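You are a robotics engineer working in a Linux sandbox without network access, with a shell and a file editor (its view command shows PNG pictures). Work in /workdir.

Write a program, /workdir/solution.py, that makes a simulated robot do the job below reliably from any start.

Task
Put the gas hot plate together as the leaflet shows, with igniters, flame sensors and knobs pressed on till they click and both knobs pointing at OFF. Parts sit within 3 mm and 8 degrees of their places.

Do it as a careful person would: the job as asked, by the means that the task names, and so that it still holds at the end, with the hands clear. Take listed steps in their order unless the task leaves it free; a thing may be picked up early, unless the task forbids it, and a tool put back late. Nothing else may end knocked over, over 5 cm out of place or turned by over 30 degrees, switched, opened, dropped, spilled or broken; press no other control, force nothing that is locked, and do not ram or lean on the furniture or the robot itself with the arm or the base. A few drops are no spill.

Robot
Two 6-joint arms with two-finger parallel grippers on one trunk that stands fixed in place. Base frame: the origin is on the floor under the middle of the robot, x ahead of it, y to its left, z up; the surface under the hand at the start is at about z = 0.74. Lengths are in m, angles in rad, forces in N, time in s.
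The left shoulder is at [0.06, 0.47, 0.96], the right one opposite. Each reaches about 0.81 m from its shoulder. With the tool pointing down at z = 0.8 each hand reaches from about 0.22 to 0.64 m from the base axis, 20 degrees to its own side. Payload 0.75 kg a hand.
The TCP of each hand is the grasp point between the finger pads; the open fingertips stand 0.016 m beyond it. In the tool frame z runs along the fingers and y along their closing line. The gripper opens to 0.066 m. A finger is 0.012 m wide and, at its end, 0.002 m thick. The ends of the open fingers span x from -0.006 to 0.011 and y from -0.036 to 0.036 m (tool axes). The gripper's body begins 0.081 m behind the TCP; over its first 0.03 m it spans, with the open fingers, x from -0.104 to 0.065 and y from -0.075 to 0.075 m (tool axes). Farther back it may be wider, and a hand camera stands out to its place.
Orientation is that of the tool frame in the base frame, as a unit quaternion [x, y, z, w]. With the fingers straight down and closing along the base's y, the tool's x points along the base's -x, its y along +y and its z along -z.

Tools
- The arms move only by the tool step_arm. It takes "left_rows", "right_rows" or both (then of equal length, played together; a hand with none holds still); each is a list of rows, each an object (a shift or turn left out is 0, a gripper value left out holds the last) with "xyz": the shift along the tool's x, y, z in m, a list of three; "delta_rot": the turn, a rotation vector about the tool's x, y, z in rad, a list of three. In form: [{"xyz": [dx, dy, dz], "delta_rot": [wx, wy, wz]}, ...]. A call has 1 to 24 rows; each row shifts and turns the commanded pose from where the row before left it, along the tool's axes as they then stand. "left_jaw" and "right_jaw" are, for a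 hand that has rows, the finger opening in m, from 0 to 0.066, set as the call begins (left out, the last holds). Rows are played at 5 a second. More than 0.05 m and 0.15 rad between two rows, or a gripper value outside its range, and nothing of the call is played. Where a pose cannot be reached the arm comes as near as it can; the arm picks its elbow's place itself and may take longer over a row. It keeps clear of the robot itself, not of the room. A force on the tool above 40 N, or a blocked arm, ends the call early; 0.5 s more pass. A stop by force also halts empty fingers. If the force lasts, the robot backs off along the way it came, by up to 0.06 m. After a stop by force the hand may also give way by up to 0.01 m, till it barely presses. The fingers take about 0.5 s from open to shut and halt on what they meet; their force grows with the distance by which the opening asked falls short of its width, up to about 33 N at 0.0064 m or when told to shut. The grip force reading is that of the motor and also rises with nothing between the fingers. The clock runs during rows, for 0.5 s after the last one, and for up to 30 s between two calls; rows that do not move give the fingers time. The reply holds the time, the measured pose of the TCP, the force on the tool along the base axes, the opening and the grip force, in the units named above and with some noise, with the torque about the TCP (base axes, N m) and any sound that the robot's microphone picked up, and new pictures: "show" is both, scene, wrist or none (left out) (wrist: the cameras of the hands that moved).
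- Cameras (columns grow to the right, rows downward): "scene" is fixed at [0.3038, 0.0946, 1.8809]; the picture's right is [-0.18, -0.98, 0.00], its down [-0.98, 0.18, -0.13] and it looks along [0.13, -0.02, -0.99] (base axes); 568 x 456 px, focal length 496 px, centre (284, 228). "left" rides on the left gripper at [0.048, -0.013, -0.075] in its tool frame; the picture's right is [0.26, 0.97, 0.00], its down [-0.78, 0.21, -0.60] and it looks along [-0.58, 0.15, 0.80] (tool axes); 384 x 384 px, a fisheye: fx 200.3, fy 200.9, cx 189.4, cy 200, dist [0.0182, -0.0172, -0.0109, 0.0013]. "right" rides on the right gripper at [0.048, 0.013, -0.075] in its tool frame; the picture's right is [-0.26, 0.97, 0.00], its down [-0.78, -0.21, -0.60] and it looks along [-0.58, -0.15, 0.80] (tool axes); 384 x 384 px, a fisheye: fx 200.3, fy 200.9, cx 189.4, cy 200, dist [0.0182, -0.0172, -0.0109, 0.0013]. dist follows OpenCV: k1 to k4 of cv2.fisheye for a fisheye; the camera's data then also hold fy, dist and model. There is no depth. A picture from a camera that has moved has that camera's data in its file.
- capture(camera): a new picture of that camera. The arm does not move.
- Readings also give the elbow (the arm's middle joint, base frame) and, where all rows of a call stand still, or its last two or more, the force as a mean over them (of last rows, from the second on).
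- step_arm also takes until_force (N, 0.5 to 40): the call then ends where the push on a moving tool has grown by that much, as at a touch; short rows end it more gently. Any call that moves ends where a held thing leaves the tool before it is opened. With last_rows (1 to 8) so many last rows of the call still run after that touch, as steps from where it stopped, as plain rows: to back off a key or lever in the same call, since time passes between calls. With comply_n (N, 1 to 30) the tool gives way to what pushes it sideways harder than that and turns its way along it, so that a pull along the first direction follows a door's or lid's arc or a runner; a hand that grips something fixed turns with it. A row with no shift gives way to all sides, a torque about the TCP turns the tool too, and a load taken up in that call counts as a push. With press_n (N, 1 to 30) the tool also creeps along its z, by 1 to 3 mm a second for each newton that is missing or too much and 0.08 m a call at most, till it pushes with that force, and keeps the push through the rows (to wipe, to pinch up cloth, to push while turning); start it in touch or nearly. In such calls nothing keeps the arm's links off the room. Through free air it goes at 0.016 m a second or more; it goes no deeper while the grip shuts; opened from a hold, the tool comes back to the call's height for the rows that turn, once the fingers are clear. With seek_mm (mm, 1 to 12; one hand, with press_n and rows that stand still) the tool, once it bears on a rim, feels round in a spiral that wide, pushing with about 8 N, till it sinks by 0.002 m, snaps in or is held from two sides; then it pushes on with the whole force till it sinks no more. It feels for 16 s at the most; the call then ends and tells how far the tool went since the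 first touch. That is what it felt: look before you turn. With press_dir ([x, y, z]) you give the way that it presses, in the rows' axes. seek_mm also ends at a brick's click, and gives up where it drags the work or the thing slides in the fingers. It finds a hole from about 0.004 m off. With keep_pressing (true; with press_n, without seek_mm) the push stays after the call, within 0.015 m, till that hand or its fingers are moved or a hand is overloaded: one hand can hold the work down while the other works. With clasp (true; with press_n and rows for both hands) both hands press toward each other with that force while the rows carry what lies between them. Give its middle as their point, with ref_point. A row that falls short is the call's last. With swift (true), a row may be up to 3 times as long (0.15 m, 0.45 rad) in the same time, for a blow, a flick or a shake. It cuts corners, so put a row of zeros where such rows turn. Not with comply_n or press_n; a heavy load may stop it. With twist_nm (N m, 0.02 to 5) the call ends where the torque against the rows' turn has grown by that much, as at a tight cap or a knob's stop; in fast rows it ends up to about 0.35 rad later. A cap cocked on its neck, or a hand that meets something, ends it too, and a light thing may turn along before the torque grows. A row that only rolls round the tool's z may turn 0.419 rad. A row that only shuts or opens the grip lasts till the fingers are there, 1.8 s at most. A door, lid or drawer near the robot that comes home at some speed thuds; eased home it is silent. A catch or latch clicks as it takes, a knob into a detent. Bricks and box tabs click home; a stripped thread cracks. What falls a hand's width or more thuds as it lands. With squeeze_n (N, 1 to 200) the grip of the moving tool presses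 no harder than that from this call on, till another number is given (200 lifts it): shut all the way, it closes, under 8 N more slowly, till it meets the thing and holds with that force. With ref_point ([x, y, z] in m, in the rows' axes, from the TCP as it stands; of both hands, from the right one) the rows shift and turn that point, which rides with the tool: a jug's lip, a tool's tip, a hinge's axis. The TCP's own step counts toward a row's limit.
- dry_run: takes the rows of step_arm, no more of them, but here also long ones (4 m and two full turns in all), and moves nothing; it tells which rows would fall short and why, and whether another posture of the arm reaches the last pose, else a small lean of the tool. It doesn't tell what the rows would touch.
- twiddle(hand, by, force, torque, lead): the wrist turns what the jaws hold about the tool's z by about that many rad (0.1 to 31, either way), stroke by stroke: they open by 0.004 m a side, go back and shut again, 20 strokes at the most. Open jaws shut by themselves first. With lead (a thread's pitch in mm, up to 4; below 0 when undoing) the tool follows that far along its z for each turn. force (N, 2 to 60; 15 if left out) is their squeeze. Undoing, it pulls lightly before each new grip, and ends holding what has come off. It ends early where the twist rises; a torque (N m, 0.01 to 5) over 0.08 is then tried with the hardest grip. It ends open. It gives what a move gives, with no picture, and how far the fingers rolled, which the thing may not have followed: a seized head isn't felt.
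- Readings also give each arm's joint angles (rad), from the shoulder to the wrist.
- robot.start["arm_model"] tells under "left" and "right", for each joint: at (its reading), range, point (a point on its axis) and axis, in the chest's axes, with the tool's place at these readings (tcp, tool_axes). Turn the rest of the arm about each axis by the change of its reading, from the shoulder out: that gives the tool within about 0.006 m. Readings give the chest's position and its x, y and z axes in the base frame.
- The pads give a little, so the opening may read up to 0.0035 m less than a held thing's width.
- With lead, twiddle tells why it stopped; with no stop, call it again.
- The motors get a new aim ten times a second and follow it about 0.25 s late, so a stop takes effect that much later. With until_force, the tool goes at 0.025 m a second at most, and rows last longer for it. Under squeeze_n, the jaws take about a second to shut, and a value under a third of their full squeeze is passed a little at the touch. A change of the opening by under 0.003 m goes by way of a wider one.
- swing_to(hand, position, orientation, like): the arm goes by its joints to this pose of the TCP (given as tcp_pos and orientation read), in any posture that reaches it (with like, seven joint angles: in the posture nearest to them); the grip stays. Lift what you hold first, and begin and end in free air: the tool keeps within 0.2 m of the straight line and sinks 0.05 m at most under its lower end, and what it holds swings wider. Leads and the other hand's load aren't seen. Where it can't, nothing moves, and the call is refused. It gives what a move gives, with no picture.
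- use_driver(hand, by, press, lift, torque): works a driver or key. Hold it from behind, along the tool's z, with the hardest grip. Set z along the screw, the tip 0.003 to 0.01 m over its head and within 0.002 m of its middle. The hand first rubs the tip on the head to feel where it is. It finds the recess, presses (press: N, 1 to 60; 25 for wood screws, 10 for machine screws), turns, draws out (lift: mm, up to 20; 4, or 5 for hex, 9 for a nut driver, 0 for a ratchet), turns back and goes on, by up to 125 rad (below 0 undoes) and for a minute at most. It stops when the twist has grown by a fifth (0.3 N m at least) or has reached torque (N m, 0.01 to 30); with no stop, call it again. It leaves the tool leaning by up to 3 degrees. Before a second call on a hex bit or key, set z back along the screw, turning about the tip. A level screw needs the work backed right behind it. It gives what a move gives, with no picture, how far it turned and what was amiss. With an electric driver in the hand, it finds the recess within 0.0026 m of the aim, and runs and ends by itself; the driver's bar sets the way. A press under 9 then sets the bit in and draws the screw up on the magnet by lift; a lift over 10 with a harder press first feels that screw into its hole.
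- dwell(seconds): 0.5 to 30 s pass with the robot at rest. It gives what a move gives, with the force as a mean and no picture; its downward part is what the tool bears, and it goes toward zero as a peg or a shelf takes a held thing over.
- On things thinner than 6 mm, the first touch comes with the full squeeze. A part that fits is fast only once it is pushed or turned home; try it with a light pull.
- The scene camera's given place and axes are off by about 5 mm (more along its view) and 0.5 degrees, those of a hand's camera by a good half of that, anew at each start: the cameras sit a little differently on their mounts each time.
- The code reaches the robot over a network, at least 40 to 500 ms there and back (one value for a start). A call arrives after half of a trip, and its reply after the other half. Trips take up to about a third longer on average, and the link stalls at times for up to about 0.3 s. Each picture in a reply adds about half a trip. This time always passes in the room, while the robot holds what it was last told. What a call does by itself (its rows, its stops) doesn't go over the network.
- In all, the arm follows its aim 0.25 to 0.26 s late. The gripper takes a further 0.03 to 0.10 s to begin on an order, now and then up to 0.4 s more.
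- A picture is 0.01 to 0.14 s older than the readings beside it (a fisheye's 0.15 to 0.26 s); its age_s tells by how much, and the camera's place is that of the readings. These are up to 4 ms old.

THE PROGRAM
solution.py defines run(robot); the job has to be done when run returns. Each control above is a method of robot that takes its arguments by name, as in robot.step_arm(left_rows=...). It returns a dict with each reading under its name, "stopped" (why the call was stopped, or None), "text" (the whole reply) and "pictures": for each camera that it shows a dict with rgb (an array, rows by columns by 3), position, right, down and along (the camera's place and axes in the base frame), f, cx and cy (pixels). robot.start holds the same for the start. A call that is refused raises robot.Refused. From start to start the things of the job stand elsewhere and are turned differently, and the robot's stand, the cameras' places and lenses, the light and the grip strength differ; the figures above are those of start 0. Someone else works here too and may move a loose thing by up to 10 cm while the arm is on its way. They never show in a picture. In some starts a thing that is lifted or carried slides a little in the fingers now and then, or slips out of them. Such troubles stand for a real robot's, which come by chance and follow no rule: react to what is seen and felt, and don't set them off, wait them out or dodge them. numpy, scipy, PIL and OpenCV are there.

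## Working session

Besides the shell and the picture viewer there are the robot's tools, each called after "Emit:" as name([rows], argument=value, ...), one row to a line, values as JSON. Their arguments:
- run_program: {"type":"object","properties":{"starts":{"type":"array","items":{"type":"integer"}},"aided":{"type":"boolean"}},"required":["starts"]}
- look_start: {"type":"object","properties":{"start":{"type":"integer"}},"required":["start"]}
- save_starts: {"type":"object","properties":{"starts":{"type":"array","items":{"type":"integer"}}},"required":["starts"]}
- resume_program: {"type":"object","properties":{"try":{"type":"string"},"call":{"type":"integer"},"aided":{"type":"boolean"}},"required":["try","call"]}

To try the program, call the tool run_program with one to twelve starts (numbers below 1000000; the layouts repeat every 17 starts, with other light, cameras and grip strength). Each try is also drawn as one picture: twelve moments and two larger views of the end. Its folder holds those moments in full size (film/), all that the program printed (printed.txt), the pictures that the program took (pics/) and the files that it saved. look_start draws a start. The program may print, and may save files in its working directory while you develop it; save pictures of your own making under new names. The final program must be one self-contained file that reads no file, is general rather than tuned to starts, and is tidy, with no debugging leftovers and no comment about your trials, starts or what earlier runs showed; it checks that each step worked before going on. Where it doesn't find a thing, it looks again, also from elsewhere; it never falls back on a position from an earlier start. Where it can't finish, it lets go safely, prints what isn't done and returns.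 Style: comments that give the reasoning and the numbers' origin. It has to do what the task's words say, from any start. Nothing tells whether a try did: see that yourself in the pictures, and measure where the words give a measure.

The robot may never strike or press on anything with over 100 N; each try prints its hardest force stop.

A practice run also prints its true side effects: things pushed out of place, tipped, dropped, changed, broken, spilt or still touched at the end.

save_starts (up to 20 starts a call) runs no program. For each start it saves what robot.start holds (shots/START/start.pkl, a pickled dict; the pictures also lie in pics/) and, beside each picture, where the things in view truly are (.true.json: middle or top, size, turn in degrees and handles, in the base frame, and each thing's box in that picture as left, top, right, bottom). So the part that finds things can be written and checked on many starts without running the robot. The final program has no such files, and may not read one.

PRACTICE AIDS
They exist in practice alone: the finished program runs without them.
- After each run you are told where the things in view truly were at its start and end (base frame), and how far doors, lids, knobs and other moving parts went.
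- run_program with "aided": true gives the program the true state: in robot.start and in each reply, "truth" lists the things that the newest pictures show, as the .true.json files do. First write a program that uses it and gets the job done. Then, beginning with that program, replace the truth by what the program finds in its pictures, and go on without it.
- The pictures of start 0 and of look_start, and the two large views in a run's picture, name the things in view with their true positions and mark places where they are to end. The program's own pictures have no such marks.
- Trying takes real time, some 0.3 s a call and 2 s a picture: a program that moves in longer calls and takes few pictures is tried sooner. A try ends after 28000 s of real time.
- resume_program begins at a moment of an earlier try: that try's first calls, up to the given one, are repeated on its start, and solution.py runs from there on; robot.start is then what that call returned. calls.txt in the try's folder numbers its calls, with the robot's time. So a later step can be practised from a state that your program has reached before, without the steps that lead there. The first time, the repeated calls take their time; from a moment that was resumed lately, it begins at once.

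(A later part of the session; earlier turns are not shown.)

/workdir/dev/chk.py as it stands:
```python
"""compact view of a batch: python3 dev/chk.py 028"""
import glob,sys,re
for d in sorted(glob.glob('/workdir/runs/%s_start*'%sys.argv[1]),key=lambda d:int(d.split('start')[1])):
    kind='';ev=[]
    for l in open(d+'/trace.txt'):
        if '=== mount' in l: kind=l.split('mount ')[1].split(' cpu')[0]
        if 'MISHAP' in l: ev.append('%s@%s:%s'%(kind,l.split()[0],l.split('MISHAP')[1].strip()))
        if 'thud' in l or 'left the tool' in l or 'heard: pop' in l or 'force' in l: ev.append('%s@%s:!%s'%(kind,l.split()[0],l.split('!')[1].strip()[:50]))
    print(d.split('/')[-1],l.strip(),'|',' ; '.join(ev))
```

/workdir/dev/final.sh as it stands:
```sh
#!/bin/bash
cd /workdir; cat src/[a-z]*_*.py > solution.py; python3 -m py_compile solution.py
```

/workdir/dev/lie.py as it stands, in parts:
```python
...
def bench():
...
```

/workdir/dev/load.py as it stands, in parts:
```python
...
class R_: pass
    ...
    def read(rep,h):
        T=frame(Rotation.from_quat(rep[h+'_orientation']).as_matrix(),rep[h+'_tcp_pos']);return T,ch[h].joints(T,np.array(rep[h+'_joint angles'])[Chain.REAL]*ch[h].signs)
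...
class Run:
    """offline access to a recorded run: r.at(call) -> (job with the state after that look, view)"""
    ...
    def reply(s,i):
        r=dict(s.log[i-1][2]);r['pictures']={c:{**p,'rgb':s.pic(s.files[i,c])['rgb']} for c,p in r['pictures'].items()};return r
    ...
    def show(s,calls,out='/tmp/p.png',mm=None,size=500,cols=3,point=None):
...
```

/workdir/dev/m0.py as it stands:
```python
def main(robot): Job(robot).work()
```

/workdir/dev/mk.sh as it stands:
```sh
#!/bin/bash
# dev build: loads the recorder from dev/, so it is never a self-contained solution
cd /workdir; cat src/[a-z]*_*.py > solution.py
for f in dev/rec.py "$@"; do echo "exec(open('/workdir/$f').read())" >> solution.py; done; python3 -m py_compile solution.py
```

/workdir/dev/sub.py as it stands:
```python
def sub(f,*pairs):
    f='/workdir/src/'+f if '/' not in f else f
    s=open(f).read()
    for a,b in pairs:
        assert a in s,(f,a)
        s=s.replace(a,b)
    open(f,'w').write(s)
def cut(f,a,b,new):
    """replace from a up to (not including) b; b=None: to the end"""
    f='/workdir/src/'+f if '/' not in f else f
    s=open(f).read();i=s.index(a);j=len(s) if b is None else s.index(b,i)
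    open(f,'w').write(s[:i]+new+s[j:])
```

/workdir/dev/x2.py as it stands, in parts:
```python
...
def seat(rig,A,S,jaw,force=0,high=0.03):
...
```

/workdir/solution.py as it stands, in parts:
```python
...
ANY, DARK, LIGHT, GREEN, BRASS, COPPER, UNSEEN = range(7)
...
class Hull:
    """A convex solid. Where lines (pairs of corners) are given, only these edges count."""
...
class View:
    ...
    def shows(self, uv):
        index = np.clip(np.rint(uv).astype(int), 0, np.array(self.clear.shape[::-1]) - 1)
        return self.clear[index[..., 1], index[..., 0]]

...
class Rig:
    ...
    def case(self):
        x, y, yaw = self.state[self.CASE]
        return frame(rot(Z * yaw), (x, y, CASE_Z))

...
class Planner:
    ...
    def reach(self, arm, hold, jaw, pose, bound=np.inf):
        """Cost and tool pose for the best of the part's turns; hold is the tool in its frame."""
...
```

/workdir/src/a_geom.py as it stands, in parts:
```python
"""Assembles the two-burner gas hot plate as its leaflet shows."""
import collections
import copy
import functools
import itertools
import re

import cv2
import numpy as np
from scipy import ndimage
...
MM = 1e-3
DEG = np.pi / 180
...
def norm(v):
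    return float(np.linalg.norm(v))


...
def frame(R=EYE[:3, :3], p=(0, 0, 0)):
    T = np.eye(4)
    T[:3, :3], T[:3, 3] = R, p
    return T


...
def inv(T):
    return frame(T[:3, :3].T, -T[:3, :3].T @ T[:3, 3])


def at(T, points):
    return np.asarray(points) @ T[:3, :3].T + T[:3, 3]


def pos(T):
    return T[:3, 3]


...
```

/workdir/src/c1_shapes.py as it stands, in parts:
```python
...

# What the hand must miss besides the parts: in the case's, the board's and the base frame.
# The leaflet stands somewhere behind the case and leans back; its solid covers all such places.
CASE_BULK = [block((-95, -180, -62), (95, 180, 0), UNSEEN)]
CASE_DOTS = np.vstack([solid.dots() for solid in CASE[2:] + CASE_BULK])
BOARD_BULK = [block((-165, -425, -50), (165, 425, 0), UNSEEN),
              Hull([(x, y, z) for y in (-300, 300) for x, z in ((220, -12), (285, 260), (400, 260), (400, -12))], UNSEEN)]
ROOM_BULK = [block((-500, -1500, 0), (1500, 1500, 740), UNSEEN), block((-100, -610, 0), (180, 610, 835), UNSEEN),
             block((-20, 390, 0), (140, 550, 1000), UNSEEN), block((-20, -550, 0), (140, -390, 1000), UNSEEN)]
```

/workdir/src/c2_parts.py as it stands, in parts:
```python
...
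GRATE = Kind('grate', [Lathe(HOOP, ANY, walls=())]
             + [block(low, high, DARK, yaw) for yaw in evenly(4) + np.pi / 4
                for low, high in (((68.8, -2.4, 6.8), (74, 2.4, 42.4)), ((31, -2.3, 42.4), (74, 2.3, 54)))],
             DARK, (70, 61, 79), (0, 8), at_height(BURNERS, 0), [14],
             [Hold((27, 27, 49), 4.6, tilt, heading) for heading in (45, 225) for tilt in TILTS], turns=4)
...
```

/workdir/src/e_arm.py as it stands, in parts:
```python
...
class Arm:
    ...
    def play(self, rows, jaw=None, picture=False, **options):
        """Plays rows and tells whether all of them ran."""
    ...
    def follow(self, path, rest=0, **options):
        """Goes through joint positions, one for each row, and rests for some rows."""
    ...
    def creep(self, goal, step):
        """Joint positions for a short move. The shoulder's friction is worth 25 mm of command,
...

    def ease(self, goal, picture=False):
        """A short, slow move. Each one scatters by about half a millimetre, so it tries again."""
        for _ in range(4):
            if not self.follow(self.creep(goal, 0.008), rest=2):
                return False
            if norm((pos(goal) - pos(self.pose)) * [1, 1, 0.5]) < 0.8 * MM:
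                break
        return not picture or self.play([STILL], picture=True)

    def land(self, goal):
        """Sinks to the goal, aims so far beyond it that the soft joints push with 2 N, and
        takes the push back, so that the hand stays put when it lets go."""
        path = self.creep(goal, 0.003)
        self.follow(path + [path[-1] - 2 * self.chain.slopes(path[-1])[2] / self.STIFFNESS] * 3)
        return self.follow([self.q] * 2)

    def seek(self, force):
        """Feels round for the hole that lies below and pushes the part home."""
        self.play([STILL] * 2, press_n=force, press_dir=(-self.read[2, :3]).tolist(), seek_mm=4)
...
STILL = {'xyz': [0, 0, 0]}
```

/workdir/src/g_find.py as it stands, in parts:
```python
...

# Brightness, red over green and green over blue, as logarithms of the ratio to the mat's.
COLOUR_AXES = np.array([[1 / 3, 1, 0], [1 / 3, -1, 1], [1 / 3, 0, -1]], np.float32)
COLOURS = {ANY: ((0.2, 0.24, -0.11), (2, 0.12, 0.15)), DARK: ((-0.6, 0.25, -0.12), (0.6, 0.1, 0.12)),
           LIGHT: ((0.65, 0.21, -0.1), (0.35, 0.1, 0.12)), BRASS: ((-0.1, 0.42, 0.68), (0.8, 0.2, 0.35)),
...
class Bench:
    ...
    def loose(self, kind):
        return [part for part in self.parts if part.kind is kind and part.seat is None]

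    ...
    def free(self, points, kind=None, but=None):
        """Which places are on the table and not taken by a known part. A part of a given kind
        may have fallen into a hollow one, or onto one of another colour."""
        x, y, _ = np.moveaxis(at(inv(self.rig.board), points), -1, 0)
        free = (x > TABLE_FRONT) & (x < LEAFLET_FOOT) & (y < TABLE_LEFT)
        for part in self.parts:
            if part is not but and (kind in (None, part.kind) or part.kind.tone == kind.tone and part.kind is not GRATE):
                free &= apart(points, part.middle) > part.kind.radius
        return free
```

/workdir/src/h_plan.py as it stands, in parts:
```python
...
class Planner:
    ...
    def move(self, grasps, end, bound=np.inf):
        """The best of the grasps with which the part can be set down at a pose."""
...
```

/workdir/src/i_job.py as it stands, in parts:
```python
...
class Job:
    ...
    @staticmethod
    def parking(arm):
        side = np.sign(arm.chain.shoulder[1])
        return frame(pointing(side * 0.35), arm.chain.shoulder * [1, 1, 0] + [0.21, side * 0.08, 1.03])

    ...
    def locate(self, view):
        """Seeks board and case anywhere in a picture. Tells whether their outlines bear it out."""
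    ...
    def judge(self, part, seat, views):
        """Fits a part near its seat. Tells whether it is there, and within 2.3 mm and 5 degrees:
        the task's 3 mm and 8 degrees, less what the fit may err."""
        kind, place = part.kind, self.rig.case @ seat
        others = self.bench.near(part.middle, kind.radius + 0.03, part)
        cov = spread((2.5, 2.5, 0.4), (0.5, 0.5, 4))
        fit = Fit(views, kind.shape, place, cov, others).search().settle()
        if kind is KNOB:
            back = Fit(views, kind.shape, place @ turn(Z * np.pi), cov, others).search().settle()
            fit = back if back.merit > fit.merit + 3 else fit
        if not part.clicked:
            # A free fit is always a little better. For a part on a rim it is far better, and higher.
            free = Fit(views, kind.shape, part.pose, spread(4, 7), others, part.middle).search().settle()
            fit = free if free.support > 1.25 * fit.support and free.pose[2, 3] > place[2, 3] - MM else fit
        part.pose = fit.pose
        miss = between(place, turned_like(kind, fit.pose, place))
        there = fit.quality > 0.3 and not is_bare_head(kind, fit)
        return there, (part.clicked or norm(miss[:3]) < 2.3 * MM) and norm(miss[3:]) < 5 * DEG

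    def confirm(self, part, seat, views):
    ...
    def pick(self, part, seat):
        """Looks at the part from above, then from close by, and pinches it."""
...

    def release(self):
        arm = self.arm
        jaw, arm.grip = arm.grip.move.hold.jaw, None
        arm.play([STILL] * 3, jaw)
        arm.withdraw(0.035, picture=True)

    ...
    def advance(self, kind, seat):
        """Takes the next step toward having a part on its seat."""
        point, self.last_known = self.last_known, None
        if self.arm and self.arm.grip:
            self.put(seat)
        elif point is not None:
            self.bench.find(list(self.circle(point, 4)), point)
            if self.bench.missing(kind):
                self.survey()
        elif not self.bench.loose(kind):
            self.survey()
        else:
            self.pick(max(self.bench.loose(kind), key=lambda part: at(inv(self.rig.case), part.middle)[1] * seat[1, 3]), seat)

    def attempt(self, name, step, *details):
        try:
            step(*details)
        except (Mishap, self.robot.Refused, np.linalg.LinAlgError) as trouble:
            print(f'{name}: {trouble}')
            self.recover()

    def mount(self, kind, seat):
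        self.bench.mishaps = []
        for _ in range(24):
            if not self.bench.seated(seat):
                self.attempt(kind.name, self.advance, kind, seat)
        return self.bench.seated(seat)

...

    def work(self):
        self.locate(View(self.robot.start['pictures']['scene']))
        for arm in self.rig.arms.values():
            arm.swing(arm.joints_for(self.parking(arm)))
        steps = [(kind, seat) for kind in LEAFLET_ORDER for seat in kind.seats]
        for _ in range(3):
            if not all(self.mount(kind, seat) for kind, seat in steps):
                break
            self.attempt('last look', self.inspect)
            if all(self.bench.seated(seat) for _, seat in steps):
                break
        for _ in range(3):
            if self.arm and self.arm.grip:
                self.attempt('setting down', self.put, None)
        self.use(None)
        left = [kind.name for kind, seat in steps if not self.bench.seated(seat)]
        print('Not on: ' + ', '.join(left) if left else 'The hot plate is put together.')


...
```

```bash
cd /workdir && python3 - <<'E'
exec(open('dev/sub.py').read())
cut('e_arm.py','    def ease(self','    def land(','''    def ease(self, goal, picture=False):
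        """A short, slow move. Each one scatters by about half a millimetre, so it tries again."""
        for _ in range(4):
            learned = self.learned
            if not self.follow(self.creep(goal, 0.008), rest=2):
                return False
            miss = pos(self.pose) - pos(goal)
            # In free air the upward force reads under 5 N. Above that the hand rests on something:
            # it takes the push back, and learns nothing from the miss.
            if miss[2] > 0.8 * MM and self.reply[self.side + '_wrist_force'][2] > 8:
                self.learned = learned
                self.follow([self.q] * 2)
                break
            if norm(miss * [1, 1, 0.5]) < 0.8 * MM:
                break
        return not picture or self.play([STILL], picture=True)

''')
sub('i_job.py',('''        """Fits a part near its seat. Tells whether it is there, and within 2.3 mm and 5 degrees:
        the task's 3 mm and 8 degrees, less what the fit may err."""''','''        """Fits a part near its seat. Tells whether it is there, and whether it sits right: within
        the task's 3 mm and 8 degrees, less what the fit may err."""'''),
('''        return there, (part.clicked or norm(miss[:3]) < 2.3 * MM) and norm(miss[3:]) < 5 * DEG
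''','''        # Only a grate can lie flat and still be 3 mm off: it has the ring's play on top of its own.
        near = part.clicked or norm(miss[:3]) < (1.9 if kind is GRATE else 2.3) * MM
        return there, near and norm(miss[3:]) < 5 * DEG
'''))
E
dev/mk.sh dev/m0.py
```

```text
(no output)
```

Emit:
run_program(starts=[92,93,94,95,96,97,98,99])

```text
start 92: the program ran to its end; ended at 823 s after 383 calls; force stops 0; side effects: none; picture: runs/029_start92/film.png
truly, at the start (base frame, m): chrome drip ring middle [0.36, 0.29, 0.759], turned -90.0 degrees; large burner head middle [0.34, 0.17, 0.764], turned -90.0 degrees; large burner cap middle [0.351, -0.05, 0.759], turned 168.0 degrees; iron grate middle [0.597, 0.359, 0.779], turned 116.0 degrees; chrome drip ring middle [0.345, -0.271, 0.759], turned -107.0 degrees; small burner head middle [0.368, -0.145, 0.764], turned 38.0 degrees; small burner cap middle [0.276, 0.094, 0.755], turned 106.0 degrees; iron grate middle [0.601, -0.279, 0.779], turned 84.0 degrees; white igniter middle [0.269, -0.002, 0.754], turned 121.0 degrees; copper flame sensor middle [0.433, 0.397, 0.766], turned -25.0 degrees; burner knob middle [0.382, 0.39, 0.763], turned 116.0 degrees; white igniter middle [0.271, -0.053, 0.745], turned 91.0 degrees; burner knob middle [0.404, -0.41, 0.763], turned -70.0 degrees; hot plate case middle [0.505, 0.01, 0.791], turned -90.0 degrees; hot plate job board middle [0.45, 0.01, 0.748], turned -90.0 degrees
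truly, at the end (base frame, m): chrome drip ring middle [0.517, 0.104, 0.821], turned -122.0 degrees; large burner head middle [0.517, 0.105, 0.832], turned -89.0 degrees; large burner cap middle [0.516, 0.105, 0.845], turned 168.0 degrees; iron grate middle [0.518, 0.104, 0.841], turned 90.0 degrees; chrome drip ring middle [0.517, -0.085, 0.821], turned -136.0 degrees; small burner head middle [0.517, -0.085, 0.832], turned 74.0 degrees; small burner cap middle [0.517, -0.086, 0.845], turned -116.0 degrees; iron grate middle [0.518, -0.084, 0.841], turned 90.0 degrees; white igniter middle [0.483, 0.105, 0.833], turned 108.0 degrees; copper flame sensor middle [0.551, 0.105, 0.834], turned -100.0 degrees; burner knob middle [0.434, 0.04, 0.828], turned -90.0 degrees; white igniter middle [0.487, -0.085, 0.833], turned 30.0 degrees; burner knob middle [0.434, -0.02, 0.828], turned -89.0 degrees
grate: the way was cut short
The hot plate is put together.

start 93: the program ran to its end; ended at 761 s after 322 calls; force stops 0; side effects: none; picture: runs/029_start93/film.png
truly, at the start (base frame, m): chrome drip ring middle [0.36, 0.34, 0.759], turned -90.0 degrees; large burner head middle [0.308, 0.204, 0.764], turned -40.0 degrees; large burner cap middle [0.34, -0.018, 0.759], turned -90.0 degrees; iron grate middle [0.546, 0.38, 0.779], turned 93.0 degrees; chrome drip ring middle [0.36, -0.22, 0.759], turned -90.0 degrees; small burner head middle [0.34, -0.1, 0.764], turned -90.0 degrees; small burner cap middle [0.276, 0.069, 0.755], turned 151.0 degrees; iron grate middle [0.53, -0.226, 0.779], turned -90.0 degrees; white igniter middle [0.27, 0.144, 0.745], turned 86.0 degrees; copper flame sensor middle [0.434, 0.441, 0.766], turned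 58.0 degrees; burner knob middle [0.312, 0.449, 0.763], turned -89.0 degrees; white igniter middle [0.272, 0.005, 0.754], turned 111.0 degrees; burner knob middle [0.405, -0.34, 0.763], turned 48.0 degrees; hot plate case middle [0.505, 0.06, 0.791], turned -90.0 degrees; hot plate job board middle [0.45, 0.06, 0.748], turned -90.0 degrees
truly, at the end (base frame, m): chrome drip ring middle [0.517, 0.155, 0.821], turned -102.0 degrees; large burner head middle [0.516, 0.155, 0.832], turned 4.0 degrees; large burner cap middle [0.517, 0.155, 0.845], turned -74.0 degrees; iron grate middle [0.517, 0.155, 0.841], turned 89.0 degrees; chrome drip ring middle [0.516, -0.035, 0.821], turned -31.0 degrees; small burner head middle [0.517, -0.035, 0.832], turned -59.0 degrees; small burner cap middle [0.517, -0.035, 0.845], turned -68.0 degrees; iron grate middle [0.517, -0.035, 0.841], turned -90.0 degrees; white igniter middle [0.483, 0.155, 0.833], turned -108.0 degrees; copper flame sensor middle [0.551, 0.155, 0.834], turned 59.0 degrees; burner knob middle [0.434, 0.09, 0.828], turned -92.0 degrees; white igniter middle [0.487, -0.035, 0.833], turned -54.0 degrees; copper flame sensor middle [0.547, -0.035, 0.834], turned -9.0 degrees; burner knob middle [0.434, 0.03, 0.828], turned -92.0 degrees
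The hot plate is put together.

start 94: the program ran to its end; ended at 801 s after 359 calls; force stops 0; side effects: none; picture: runs/029_start94/film.png
truly, at the start (base frame, m): chrome drip ring middle [0.364, 0.237, 0.759], turned 167.0 degrees; large burner head middle [0.39, 0.12, 0.764], turned -90.0 degrees; large burner cap middle [0.593, -0.277, 0.759], turned 57.0 degrees; iron grate middle [0.58, 0.246, 0.779], turned -90.0 degrees; chrome drip ring middle [0.41, -0.32, 0.759], turned -90.0 degrees; small burner head middle [0.42, -0.132, 0.764], turned -98.0 degrees; small burner cap middle [0.39, 0.038, 0.759], turned -90.0 degrees; iron grate middle [0.624, -0.429, 0.777], turned 79.0 degrees; burner knob middle [0.346, 0.349, 0.763], turned -1.0 degrees; white igniter middle [0.412, -0.038, 0.766], turned 103.0 degrees; copper flame sensor middle [0.515, -0.484, 0.754], turned -80.0 degrees; burner knob middle [0.324, -0.479, 0.751], turned 15.0 degrees; hot plate case middle [0.555, -0.04, 0.791], turned -90.0 degrees; hot plate job board middle [0.5, -0.04, 0.748], turned -90.0 degrees
truly, at the end (base frame, m): chrome drip ring middle [0.567, 0.055, 0.821], turned -143.0 degrees; large burner head middle [0.566, 0.055, 0.832], turned -134.0 degrees; large burner cap middle [0.566, 0.055, 0.845], turned -1.0 degrees; iron grate middle [0.568, 0.055, 0.841], turned -91.0 degrees; chrome drip ring middle [0.567, -0.136, 0.821], turned -20.0 degrees; small burner head middle [0.566, -0.135, 0.832], turned -84.0 degrees; small burner cap middle [0.566, -0.135, 0.845], turned -120.0 degrees; iron grate middle [0.567, -0.135, 0.841], turned 90.0 degrees; white igniter middle [0.533, 0.055, 0.833], turned -129.0 degrees; burner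 knob middle [0.484, -0.01, 0.828], turned -90.0 degrees; white igniter middle [0.537, -0.135, 0.833], turned 89.0 degrees; copper flame sensor middle [0.597, -0.135, 0.834], turned -126.0 degrees; burner knob middle [0.484, -0.07, 0.828], turned -90.0 degrees
The hot plate is put together.

start 95: the program ran to its end; ended at 830 s after 365 calls; force stops 0; side effects: none; picture: runs/029_start95/film.png
truly, at the start (base frame, m): chrome drip ring middle [0.436, 0.299, 0.759], turned -98.0 degrees; large burner head middle [0.39, 0.17, 0.764], turned -90.0 degrees; large burner cap middle [0.409, -0.023, 0.759], turned -174.0 degrees; iron grate middle [0.645, 0.368, 0.779], turned 134.0 degrees; chrome drip ring middle [0.41, -0.27, 0.759], turned -90.0 degrees; small burner head middle [0.499, -0.449, 0.752], turned -6.0 degrees; small burner cap middle [0.351, 0.071, 0.759], turned 176.0 degrees; iron grate middle [0.649, -0.344, 0.779], turned 47.0 degrees; white igniter middle [0.318, -0.053, 0.745], turned -90.0 degrees; copper flame sensor middle [0.467, 0.426, 0.766], turned 135.0 degrees; burner knob middle [0.365, 0.42, 0.763], turned 27.0 degrees; burner knob middle [0.326, -0.414, 0.759], turned 30.0 degrees; hot plate job board middle [0.5, 0.01, 0.748], turned -90.0 degrees; hot plate case middle [0.555, 0.01, 0.791], turned -90.0 degrees
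truly, at the end (base frame, m): chrome drip ring middle [0.566, 0.105, 0.821], turned -162.0 degrees; large burner head middle [0.566, 0.106, 0.832], turned -120.0 degrees; large burner cap middle [0.566, 0.106, 0.845], turned 170.0 degrees; iron grate middle [0.567, 0.105, 0.841], turned 89.0 degrees; chrome drip ring middle [0.567, -0.086, 0.821], turned -18.0 degrees; small burner head middle [0.567, -0.084, 0.832], turned 69.0 degrees; small burner cap middle [0.567, -0.085, 0.845], turned 157.0 degrees; iron grate middle [0.567, -0.086, 0.841], turned 90.0 degrees; white igniter middle [0.533, 0.105, 0.833], turned 129.0 degrees; burner knob middle [0.484, 0.04, 0.828], turned -93.0 degrees; white igniter middle [0.537, -0.085, 0.833], turned -72.0 degrees; burner knob middle [0.484, -0.02, 0.828], turned -90.0 degrees
igniter: it slid off the pin
The hot plate is put together.

start 96: the program ran to its end; ended at 772 s after 327 calls; force stops 0; side effects: none; picture: runs/029_start96/film.png
truly, at the start (base frame, m): chrome drip ring middle [0.36, 0.24, 0.759], turned -90.0 degrees; large burner head middle [0.293, 0.116, 0.764], turned -54.0 degrees; large burner cap middle [0.29, -0.196, 0.759], turned -104.0 degrees; iron grate middle [0.586, 0.298, 0.779], turned 162.0 degrees; chrome drip ring middle [0.36, -0.32, 0.759], turned -90.0 degrees; small burner head middle [0.368, -0.186, 0.764], turned -170.0 degrees; small burner cap middle [0.34, 0.038, 0.759], turned -90.0 degrees; iron grate middle [0.56, -0.382, 0.779], turned -64.0 degrees; white igniter middle [0.384, 0.065, 0.766], turned 56.0 degrees; copper flame sensor middle [0.462, 0.364, 0.766], turned -96.0 degrees; burner knob middle [0.35, 0.355, 0.763], turned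 -115.0 degrees; white igniter middle [0.354, -0.04, 0.766], turned 96.0 degrees; burner knob middle [0.329, -0.457, 0.763], turned -110.0 degrees; hot plate case middle [0.505, -0.04, 0.791], turned -90.0 degrees; hot plate job board middle [0.45, -0.04, 0.748], turned -90.0 degrees
truly, at the end (base frame, m): chrome drip ring middle [0.517, 0.055, 0.821], turned -149.0 degrees; large burner head middle [0.517, 0.055, 0.832], turned -83.0 degrees; large burner cap middle [0.516, 0.055, 0.845], turned 20.0 degrees; iron grate middle [0.518, 0.055, 0.841], turned 91.0 degrees; chrome drip ring middle [0.517, -0.135, 0.821], turned -45.0 degrees; small burner head middle [0.516, -0.135, 0.832], turned -155.0 degrees; small burner cap middle [0.516, -0.135, 0.845], turned -105.0 degrees; iron grate middle [0.517, -0.134, 0.841], turned 1.0 degrees; white igniter middle [0.483, 0.055, 0.833], turned 27.0 degrees; burner knob middle [0.434, -0.01, 0.828], turned -90.0 degrees; white igniter middle [0.487, -0.135, 0.833], turned 81.0 degrees; copper flame sensor middle [0.547, -0.135, 0.834], turned -68.0 degrees; burner knob middle [0.434, -0.07, 0.828], turned -87.0 degrees
The hot plate is put together.

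start 97: the program ran to its end; ended at 780 s after 339 calls; force stops 0; side effects: none; picture: runs/029_start97/film.png
truly, at the start (base frame, m): chrome drip ring middle [0.33, 0.344, 0.759], turned 75.0 degrees; large burner head middle [0.293, 0.209, 0.764], turned 153.0 degrees; large burner cap middle [0.306, 0.003, 0.759], turned -179.0 degrees; iron grate middle [0.554, 0.339, 0.779], turned -91.0 degrees; chrome drip ring middle [0.36, -0.22, 0.759], turned -90.0 degrees; small burner head middle [0.34, -0.1, 0.764], turned -90.0 degrees; small burner cap middle [0.34, 0.138, 0.759], turned -90.0 degrees; iron grate middle [0.55, -0.232, 0.779], turned -171.0 degrees; white igniter middle [0.38, 0.123, 0.766], turned -89.0 degrees; copper flame sensor middle [0.454, 0.37, 0.766], turned 34.0 degrees; burner knob middle [0.303, 0.475, 0.763], turned -33.0 degrees; white igniter middle [0.369, 0.032, 0.766], turned -120.0 degrees; copper flame sensor middle [0.401, -0.36, 0.766], turned 41.0 degrees; burner knob middle [0.357, -0.36, 0.763], turned -151.0 degrees; hot plate case middle [0.505, 0.06, 0.791], turned -90.0 degrees; hot plate job board middle [0.45, 0.06, 0.748], turned -90.0 degrees
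truly, at the end (base frame, m): chrome drip ring middle [0.518, 0.155, 0.821], turned 76.0 degrees; large burner cap middle [0.516, 0.154, 0.845], turned -149.0 degrees; iron grate middle [0.517, 0.155, 0.841], turned -90.0 degrees; chrome drip ring middle [0.517, -0.035, 0.821], turned -124.0 degrees; small burner head middle [0.517, -0.035, 0.832], turned -63.0 degrees; small burner cap middle [0.517, -0.035, 0.845], turned -106.0 degrees; iron grate middle [0.517, -0.035, 0.841], turned -180.0 degrees; white igniter middle [0.483, 0.155, 0.833], turned -119.0 degrees; copper flame sensor middle [0.551, 0.155, 0.834], turned 19.0 degrees; burner knob middle [0.434, 0.09, 0.828], turned -92.0 degrees; white igniter middle [0.487, -0.035, 0.833], turned -120.0 degrees; copper flame sensor middle [0.547, -0.035, 0.834], turned 132.0 degrees; burner knob middle [0.434, 0.03, 0.828], turned -91.0 degrees
drip ring: it does not sit right
The hot plate is put together.

start 98: the program ran to its end; ended at 919 s after 410 calls; force stops 0; side effects: none; picture: runs/029_start98/film.png
truly, at the start (base frame, m): chrome drip ring middle [0.46, 0.29, 0.759], turned -90.0 degrees; large burner head middle [0.394, 0.16, 0.764], turned 5.0 degrees; large burner cap middle [0.44, -0.068, 0.759], turned -90.0 degrees; iron grate middle [0.651, 0.332, 0.779], turned 8.0 degrees; chrome drip ring middle [0.46, -0.27, 0.759], turned -90.0 degrees; small burner head middle [0.401, -0.133, 0.764], turned 94.0 degrees; small burner cap middle [0.44, 0.088, 0.759], turned -90.0 degrees; iron grate middle [0.68, -0.345, 0.779], turned 5.0 degrees; white igniter middle [0.397, 0.106, 0.766], turned 81.0 degrees; copper flame sensor middle [0.469, 0.406, 0.766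], turned -31.0 degrees; burner knob middle [0.375, 0.396, 0.759], turned -75.0 degrees; white igniter middle [0.39, 0.0, 0.766], turned -46.0 degrees; copper flame sensor middle [0.453, -0.406, 0.766], turned -9.0 degrees; burner knob middle [0.409, -0.386, 0.763], turned -29.0 degrees; hot plate job board middle [0.55, 0.01, 0.748], turned -90.0 degrees; hot plate case middle [0.605, 0.01, 0.791], turned -90.0 degrees
truly, at the end (base frame, m): chrome drip ring middle [0.616, 0.106, 0.821], turned -166.0 degrees; large burner head middle [0.616, 0.105, 0.832], turned -38.0 degrees; large burner cap middle [0.616, 0.105, 0.845], turned -72.0 degrees; iron grate middle [0.617, 0.106, 0.841], turned 0.0 degrees; chrome drip ring middle [0.615, -0.086, 0.821], turned -162.0 degrees; small burner head middle [0.616, -0.085, 0.832], turned 139.0 degrees; small burner cap middle [0.616, -0.085, 0.845], turned -120.0 degrees; iron grate middle [0.616, -0.086, 0.841], turned 0.0 degrees; white igniter middle [0.583, 0.105, 0.833], turned 125.0 degrees; burner knob middle [0.534, 0.04, 0.828], turned -90.0 degrees; copper flame sensor middle [0.647, -0.085, 0.834], turned -99.0 degrees; burner knob middle [0.534, -0.02, 0.828], turned -90.0 degrees
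large head: the fingers missed it
large head: it is not where it was
small head: the case is not where it was
knob: it slid off the pin
last look: it does not sit right
The hot plate is put together.

start 99: the program ran to its end; ended at 873 s after 396 calls; force stops 0; side effects: none; picture: runs/029_start99/film.png
truly, at the start (base frame, m): chrome drip ring middle [0.36, 0.29, 0.759], turned -90.0 degrees; large burner head middle [0.358, 0.106, 0.764], turned 5.0 degrees; large burner cap middle [0.34, -0.068, 0.759], turned -90.0 degrees; iron grate middle [0.585, 0.372, 0.779], turned -80.0 degrees; chrome drip ring middle [0.36, -0.27, 0.759], turned -90.0 degrees; small burner head middle [0.321, -0.138, 0.764], turned 47.0 degrees; small burner cap middle [0.314, 0.033, 0.759], turned -162.0 degrees; iron grate middle [0.582, -0.319, 0.779], turned -163.0 degrees; white igniter middle [0.363, 0.025, 0.766], turned -48.0 degrees; copper flame sensor middle [0.449, 0.341, 0.766], turned -73.0 degrees; burner knob middle [0.276, 0.421, 0.76], turned 38.0 degrees; white igniter middle [0.275, -0.083, 0.754], turned -8.0 degrees; copper flame sensor middle [0.417, -0.4, 0.766], turned -63.0 degrees; burner knob middle [0.283, -0.421, 0.759], turned 106.0 degrees; hot plate case middle [0.505, 0.01, 0.791], turned -90.0 degrees; hot plate job board middle [0.45, 0.01, 0.748], turned -90.0 degrees
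truly, at the end (base frame, m): chrome drip ring middle [0.517, 0.105, 0.821], turned -61.0 degrees; large burner head middle [0.517, 0.105, 0.832], turned -12.0 degrees; large burner cap middle [0.517, 0.105, 0.845], turned -105.0 degrees; iron grate middle [0.517, 0.105, 0.841], turned -90.0 degrees; chrome drip ring middle [0.516, -0.085, 0.821], turned -121.0 degrees; small burner head middle [0.517, -0.085, 0.832], turned 46.0 degrees; small burner cap middle [0.517, -0.085, 0.845], turned 168.0 degrees; iron grate middle [0.517, -0.085, 0.841], turned -89.0 degrees; white igniter middle [0.483, 0.105, 0.833], turned -64.0 degrees; burner knob middle [0.434, 0.04, 0.828], turned -91.0 degrees; white igniter middle [0.487, -0.085, 0.833], turned 7.0 degrees; burner knob middle [0.434, -0.02, 0.828], turned -92.0 degrees
drip ring: it is not where it was
knob: the fingers met something
knob: it did not click
The hot plate is put together.
```

```bash
cd /workdir && python3 dev/chk.py 029
```

```text
029_start92 383 end cpu 107 | grate -95@304:!stopped in row 10 (right hand): the held thing lef ; grate -95@304:the way was cut short
029_start93 322 end cpu 85 | 
029_start94 359 end cpu 86 | 
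029_start95 365 end cpu 81 | igniter 95@38:it slid off the pin
029_start96 327 end cpu 84 | 
029_start97 339 end cpu 81 | drip ring -95@147:it does not sit right
029_start98 410 end cpu 102 | large head 95@152:the fingers missed it ; large head 95@154:it is not where it was ; small head -95@212:the case is not where it was ; knob -30@370:it slid off the pin ; knob -30@390:it does not sit right
029_start99 396 end cpu 101 | drip ring 95@112:it is not where it was ; knob 30@291:the fingers met something ; knob -30@357:it did not click
```

```bash
cd /workdir && f=runs/029_start98/trace.txt; awk '$1>=140 && $1<=166' $f | cut -c1-170 | grep -v travel; echo ...; awk '$1>=196 && $1<=232' $f | cut -c1-170 | grep -vE "travel|ease"; echo ...;  awk '$1>=386 && $1<=392' $f | cut -c1-170 | grep -v travel; echo; f=runs/029_start99/trace.txt; awk '$1>=283 && $1<=300' $f | cut -c1-170 | grep -v travel; echo ...; awk '$1>=335 && $1<=392' $f | cut -c1-170 | grep -vE "travel|ease"
```

```text
140   ease 1 True [0.  0.5 0.2]
142   look@142 0.50 - 
142   judge drip ring 1 1 0.58 0.64 [ 0.9  1.1 -0.3  0.1  0.6  0. ]
142 === mount large head 95 cpu 56 clock 343.9
142 route large head left tilt 30 0.7  q [-0.9  0.5  2.   0.9  0.5 -1.7]
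144   look@144 0.69 0.89 
144   spot large head q0.75 m33 lean 0 [ 0.8  1.1 -2.  -0.   0.   0. ]
149   ease 5 True [ 0.6 -1.5  0.2]
149   look@149 0.83 0.86 
150   ease 1 True [0.4 0.3 0.2]
152   MISHAP the fingers missed it
153 route large head left tilt 35 1.0  q [-1.   0.6  1.7  0.8  0.9 -2. ]
154   look@154 - 0.79 
154   spot large head q0.07 m-62 lean 0 [ 6.3 -3.   0.7 -0.2  0.1  0. ]
154   MISHAP it is not where it was
155 CIRCLE [0.4 0.2 0.8] 4
156   look@156 0.59 0.85 
157   look@157 0.60 0.75 
158   look@158 0.63 0.80 
159   look@159 0.58 0.88 
159 found l head[-150 -144   12]0 grate[102 322  27]1 grate[ 130 -355   27]0 knob[-176  387    8]33 ge cap[-111  -78    9]0 ll cap[-110   78    8]0 knob[-143 -396   12]0 
159 route large head left tilt 25 1.3  q [-0.8  0.6  1.8  0.6  0.5 -1.2]
160   look@160 0.73 0.85 
160   spot large head q0.71 m28 lean 0 [ 0.9  0.2 -0.7 -0.1  0.6  0. ]
165   ease 5 True [-0.6  0.2 -0.8]
165   look@165 0.80 0.86 
166   ease 1 True [-0.2 -0.5  1. ]
...
197   look@197 0.59 - 
197   judge large head 1 1 0.81 0.71 [-1.1  0.8 -0.3  0.1  0.1  0. ]
197 === mount small head -95 cpu 63 clock 456.0
197 route small head right tilt 35 1.0  q [ 1.   0.6  1.8 -0.9  0.8  1.9]
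199   look@199 0.72 0.70 
199   spot small head q0.69 m24 lean 1 [ 0.8  1.6 -0.5  0.6  0.6  0. ]
204   look@204 0.76 0.62 
209   look@209 0.66 0.73 grip [-1.1 -0.2  0.2 -0.1 -1.1  0.7] n1 q0.64 w41.0
210   look@210 - - grip [-1.  -0.3  0.2  0.  -1.3 -0.1] n2 q0.63 w41.0 miss [ 0.6 -3.6 30.  -0.8 -0.3 -0. ]
210 OVERLOOK
212 locate True 0.67 0.90 [601.4  12.3  -0.5 546.1  13.1  -0.7]
212   MISHAP the case is not where it was
214   look@214 - - grip [-0.9 -0.3  0.4 -0.1 -0.7  0.5] n3 q0.64 w41.0 miss [-2.7 -0.1 26.1 -0.4  1.2  0. ]
216   look@216 0.53 - grip [-0.8 -0.3  0.5 -0.1 -0.2  0.8] n4 q0.63 w41.0 miss [ 2.1 -1.7 12.3 -0.2  0.4 -0. ]
219   look@219 0.56 - grip [-0.7 -0.3  0.5 -0.1 -0.2  0.8] n5 q0.61 w41.0 miss [-0.7  0.3 14.3 -0.7  0.9  0. ]
221   land True [ 1.3 -0.8  2.8]
223   look@223 0.63 - 
223   judge small head 1 1 0.51 0.65 [ 0.3 -0.9 -0.2  0.   0.2  0. ]
223 === mount large cap 95 cpu 67 clock 514.4
223 route large cap left tilt 30 0.4  q [-1.   1.   1.   0.2  0.6 -0.3]
226   look@226 0.64 0.72 
226   spot large cap q0.66 m30 lean 2 [-0.3  1.5 -0.8 -2.1  0.3  0. ]
230   look@230 - 0.64 
...
386 CIRCLE [ 0.6 -0.1  0.8] 2
387   look@387 0.68 - 
388   look@388 0.72 - 
388   judge grate 1 0 0.70 0.69 [ 1.8 -0.2 -1.1 -0.1 -0.6  0.4]
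388 CIRCLE [ 0.6 -0.1  0.8] 2
389   look@389 0.75 - 
390   look@390 0.72 - 
390   judge grate 1 0 0.69 0.70 [ 1.7 -0.  -1.4 -0.  -0.3  0.2]
390   MISHAP it does not sit right
391 === mount grate -95 cpu 92 clock 863.2
391 route grate right tilt 25 0.1  q [ 0.6  0.8  1.   0.1  0.9 -0.3]
392   look@392 0.75 0.85 
392   spot grate q0.73 m106 lean 0 [ 0.3  0.4 -0.4  0.3  0.1  0.2]

284   look@284 0.75 - 
284   judge grate 1 1 0.69 0.69 [-0.2  0.9  0.1 -0.2 -0.3  0.5]
284 === mount knob 30 cpu 84 clock 616.3
284 route knob left tilt -40 8.6  q [-0.7  0.4  2.5  0.7  0.8 -0.6]
286   look@286 - - 
286   spot knob q0.65 m10 lean 36 [ 1.2 -0.3 -1.8  1.2 -2.6  0.1]
289   ease 3 True [ 0.2  0.1 -1.3]
289   look@289 - - 
291   ease 2 True [ 2.9 -5.   2.9]
291   MISHAP the fingers met something
292 route knob left tilt -40 9.7 [ 55. 385.   0.] q [ 0.1  0.2  2.6 -0.8  0.5  0.3]
293   look@293 - 0.95 
293   spot knob q0.65 m14 lean 36 [ 0.2  0.4  0.7  0.1 -0.1 -0.1]
298   ease 5 True [-0.1 -0.8  0.3]
298   look@298 - 0.96 
299   ease 1 True [0.2 0.6 0.3]
...
335   look@335 - 0.94 
341   look@341 - 0.94 grip [-0.3 -0.2 -0.3  0.   2.2  2.5] n1 q0.79 w10.8
343   look@343 0.59 0.73 grip [-0.3 -0.2 -0.3  0.   2.1  2.5] n2 q0.43 w10.8 miss [ 2.8 -3.6 29.5 -0.4  0.  -0.2]
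348   look@348 0.87 0.76 grip [-0.8 -0.   3.3 -0.7 -5.4 -0.1] n1 q0.62 w10.8 miss [ 3.9 -0.8  8.9 -1.  -7.4  2.5]
353   look@353 0.72 - grip [-0.9 -0.   3.4 -1.2 -6.1 -0.7] n2 q0.64 w10.8 miss [-0.1 -0.1 12.5 -0.  -0.7  0.9]
355   land True [-0.2  0.7  7.1]
356   ! the right tool went since the first touch: [0.001, -0.0019, -0.007] stopped in row 2 (right hand): it sank and bears again, or is held from two sides; the command
356   seek 10 [ 1.8 -0.4  0.2]
357   ! the right tool went since the first touch: [0.002, 0.0005, -0.0035] stopped in row 2 (right hand): it sank and bears again, or is held from two sides; the command
357   seek 18 [ 3.3  0.3 -4. ]
357   MISHAP it did not click
361   look@361 - - grip [-0.9  0.1  2.6 -0.7 -7.  -1.2] n3 q0.47 w11.1
364   look@364 - - grip [ -0.5   0.2   1.    0.6 -12.   -2. ] n4 q0.53 w10.8
366   land True [-1.3 -1.6 -1.8]
368   look@368 - - 
368 route knob right tilt 20 0.9  q [ 1.   0.7  1.6 -0.3  0.7  1.3]
369   look@369 - - 
369   spot knob q0.83 m38 lean 1 [-1.4 -0.6  0.3 -0.9 -0.8 -5.1]
374   look@374 - - 
377   look@377 - - grip [-0.2  0.3  1.7  0.6 -3.9 -3.8] n1 q0.73 w10.8
378   look@378 0.66 - grip [-0.   0.3  1.4  0.8 -5.  -3.9] n2 q0.67 w10.8 miss [ 0.2 -0.1 31.5  0.1 -1.1  0.2]
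382   look@382 0.60 - grip [-0.   0.3  1.4  0.9 -5.1 -3.9] n3 q0.68 w10.8 miss [ 0.5 -0.7 12.7 -0.7 -0.   0.1]
384   land True [ 2.2 -0.4  0.4]
385   ! the right tool went since the first touch: [-0.0003, -0.0001, -0.0005] heard: snap stopped in row 2 (right hand): it sank and bears again, or is held from two sid
385   seek 10 [ 2.2  0.4 -2.4]
387   look@387 0.64 - 
387   judge knob 1 1 0.83 0.68 [ 0.8  0.4 -0.2 -0.4  0.  -4. ]
387 INSPECT
390 CIRCLE [0.5 0.1 0.8] 2
391   look@391 0.80 0.90 
392   look@392 0.66 - 
392   judge grate 1 1 0.78 0.78 [ 0.7  0.6  0.2 -0.2 -0.2 -0. ]
392   judge knob 1 1 0.84 0.71 [-0.1  0.4 -0.  -0.1 -0.  -1.6]
```

```bash
cd /workdir && export OMP_NUM_THREADS=1 OPENBLAS_NUM_THREADS=1 && python3 - <<'E'
exec(open('dev/load.py').read())
r=Run('029_start99')
r.show([343,348,364,369],size=380,cols=4,out='/tmp/a.png')
r.show([341,343,348,364],mm=32,size=380,cols=4,out='/tmp/b.png')
r=Run('029_start98')
r.show([210,214,216,223],size=380,cols=4,out='/tmp/c.png')
cv2.imwrite('/tmp/p.png',np.vstack([cv2.imread('/tmp/%s.png'%x) for x in 'abc']))
E
```

```text
(no output)
```

View /tmp/p.png

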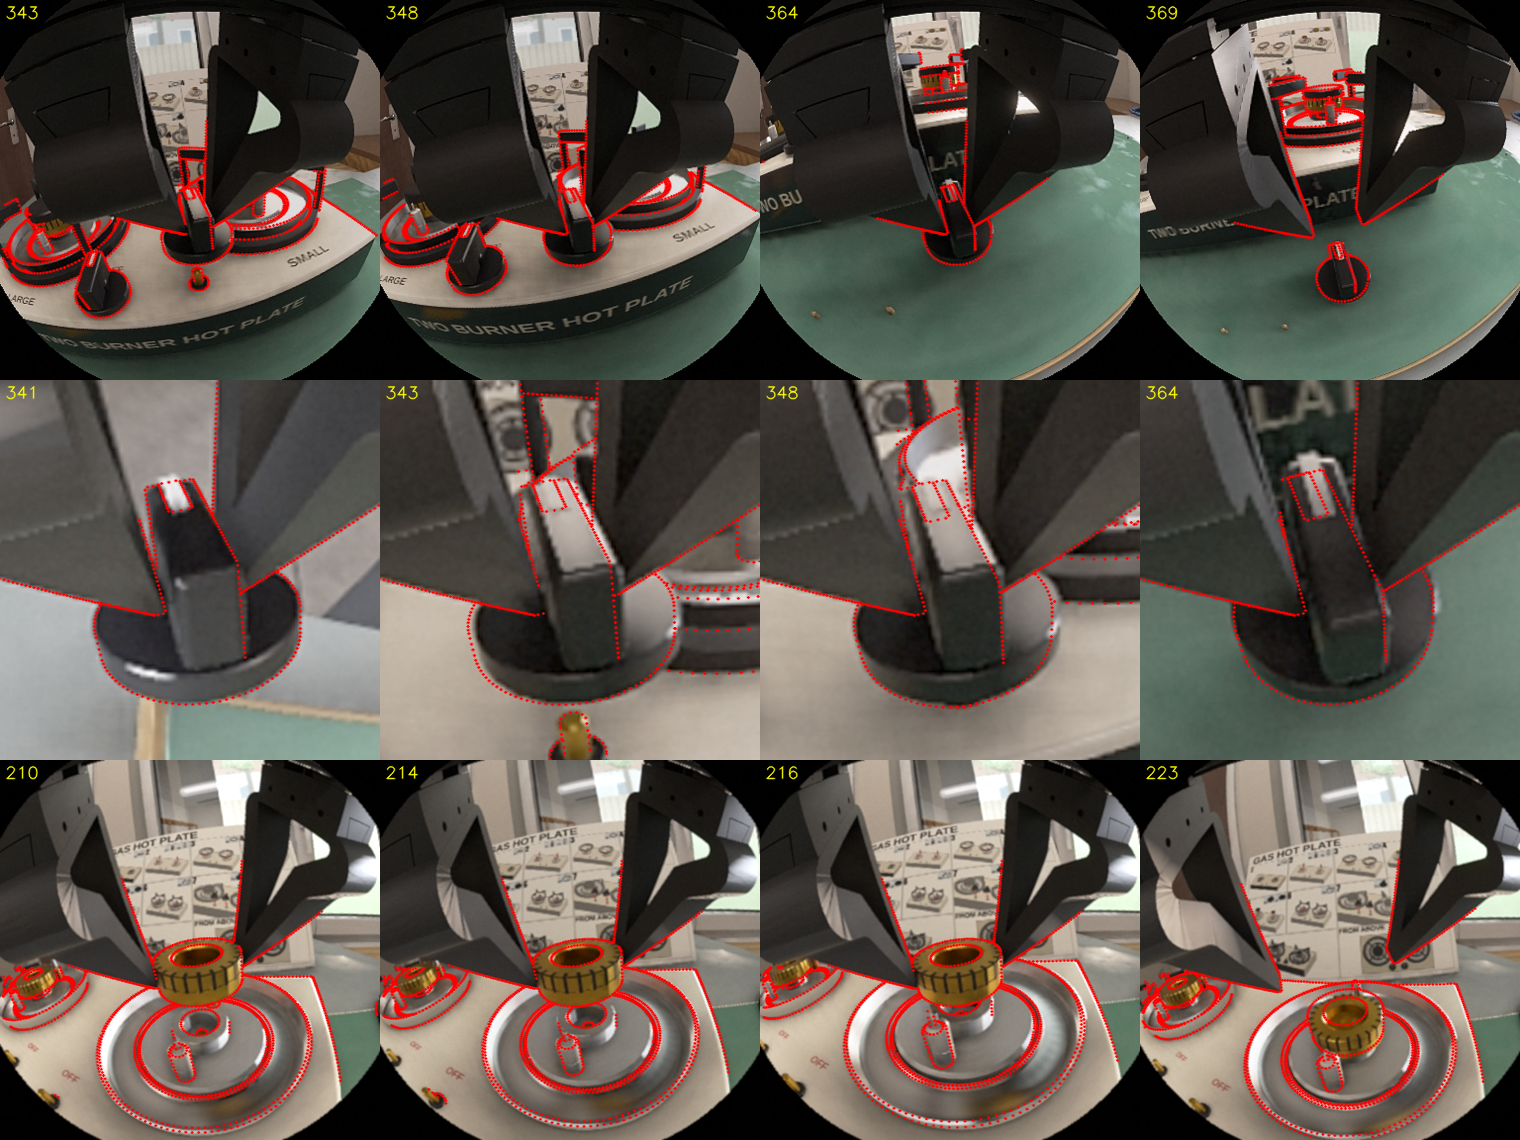

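```bash
cd /workdir && python3 - <<'E'
exec(open('dev/sub.py').read())
sub('a_geom.py',('''"""Assembles the two-burner gas hot plate as its leaflet shows."""
''','''"""Assembles the two-burner gas hot plate as its leaflet shows.

The arms' readings are some millimetres and degrees off, while a pin's bore forgives about
1.5 mm. So the work is done by sight. Every thing has a model whose outline is fitted to the
pictures. The fits of case, mat and fingers calibrate the arms; those of the parts tell where
they lie, how they sit in the fingers and whether they have ended on their seats. After any
mishap the hand gets clear, looks again and takes the step up from what it then sees.
"""
'''))
sub('c1_shapes.py',('''              Hull([(x, y, z) for y in (-300, 300) for x, z in ((220, -12), (285, 260), (400, 260), (400, -12))], UNSEEN)]''',
'''              Hull([(x, y, z) for y in (-300, 300)
                    for x, z in ((220, -12), (285, 260), (400, 260), (400, -12))], UNSEEN)]'''),
('''# What the hand must miss besides the parts: in the case's, the board's and the base frame.
# The leaflet stands somewhere behind the case and leans back; its solid covers all such places.''',
'''# What the hand must miss besides the parts: in the case's, the board's and the base frame.
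# The leaflet stands somewhere behind the case and leans back; its solid covers all such places.
# The room is the table, the robot's stand and its two shoulders.'''))
sub('g_find.py',('''            if part is not but and (kind in (None, part.kind) or part.kind.tone == kind.tone and part.kind is not GRATE):
''','''            alike = kind in (None, part.kind) or part.kind.tone == kind.tone and part.kind is not GRATE
            if alike and part is not but:
'''),
('''# Brightness, red over green and green over blue, as logarithms of the ratio to the mat's.
''','''# Brightness, red over green and green over blue, as logarithms of the ratio to the mat's.
# Each tone has a mean and a deviation on these axes, sampled from pictures of the parts.
'''))
sub('i_job.py',('''            self.pick(max(self.bench.loose(kind), key=lambda part: at(inv(self.rig.case), part.middle)[1] * seat[1, 3]), seat)
''','''            # Of two like parts, each goes to the seat on its own side.
            side = self.rig.case[:3, 1] * seat[1, 3]
            self.pick(max(self.bench.loose(kind), key=lambda part: part.middle @ side), seat)
'''),
('''    def attempt(self, name, step, *details):
        try:
            step(*details)
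        except (Mishap, self.robot.Refused, np.linalg.LinAlgError) as trouble:
''','''    def attempt(self, name, step, *details):
        """A refused call, or a fit that has nothing to go on, counts as a mishap too."""
        try:
            step(*details)
        except (Mishap, self.robot.Refused, ValueError, cv2.error) as trouble:
'''),
('''    def mount(self, kind, seat):
        self.bench.mishaps = []
''','''    def mount(self, kind, seat):
        """A part takes two steps, a detour two more and a loss three; 24 leave room for several."""
        self.bench.mishaps = []
'''),
('''    def work(self):
        self.locate(''','''    def work(self):
        """Follows the leaflet, and stops at a part that won't go on: later ones would cover its seat."""
        self.locate('''),
('''    def parking(arm):
''','''    def parking(arm):
        """Ahead of the arm's own shoulder, clear of the board and of the other arm's reach."""
'''),
('''    def release(self):
''','''    def release(self):
        """Opens only as far as for the pinch, so that the fingers miss the neighbours."""
'''))
E
awk 'length>120{print FILENAME": "FNR": "length}' src/*.py; dev/final.sh; python3 -m pyflakes solution.py 2>&1 | head; python3 - <<'E'
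import re,ast
s=open('/workdir/solution.py').read();t=ast.parse(s)
names=[n.name for n in ast.walk(t) if isinstance(n,(ast.FunctionDef,ast.ClassDef))]+[x.id for n in t.body if isinstance(n,ast.Assign) for y in n.targets for x in ast.walk(y) if isinstance(x,ast.Name)]
print([n for n in set(names) if len(re.findall(r'\b'+n+r'\b',s))<2])
attrs={n.attr for n in ast.walk(t) if isinstance(n,ast.Attribute) and isinstance(n.ctx,ast.Store)}-{n.attr for n in ast.walk(t) if isinstance(n,ast.Attribute) and isinstance(n.ctx,ast.Load)}
print(attrs,len(s.split('\n')))
E
```

```text
python3.13: No module named pyflakes
[]
{'limits'} 1786
```

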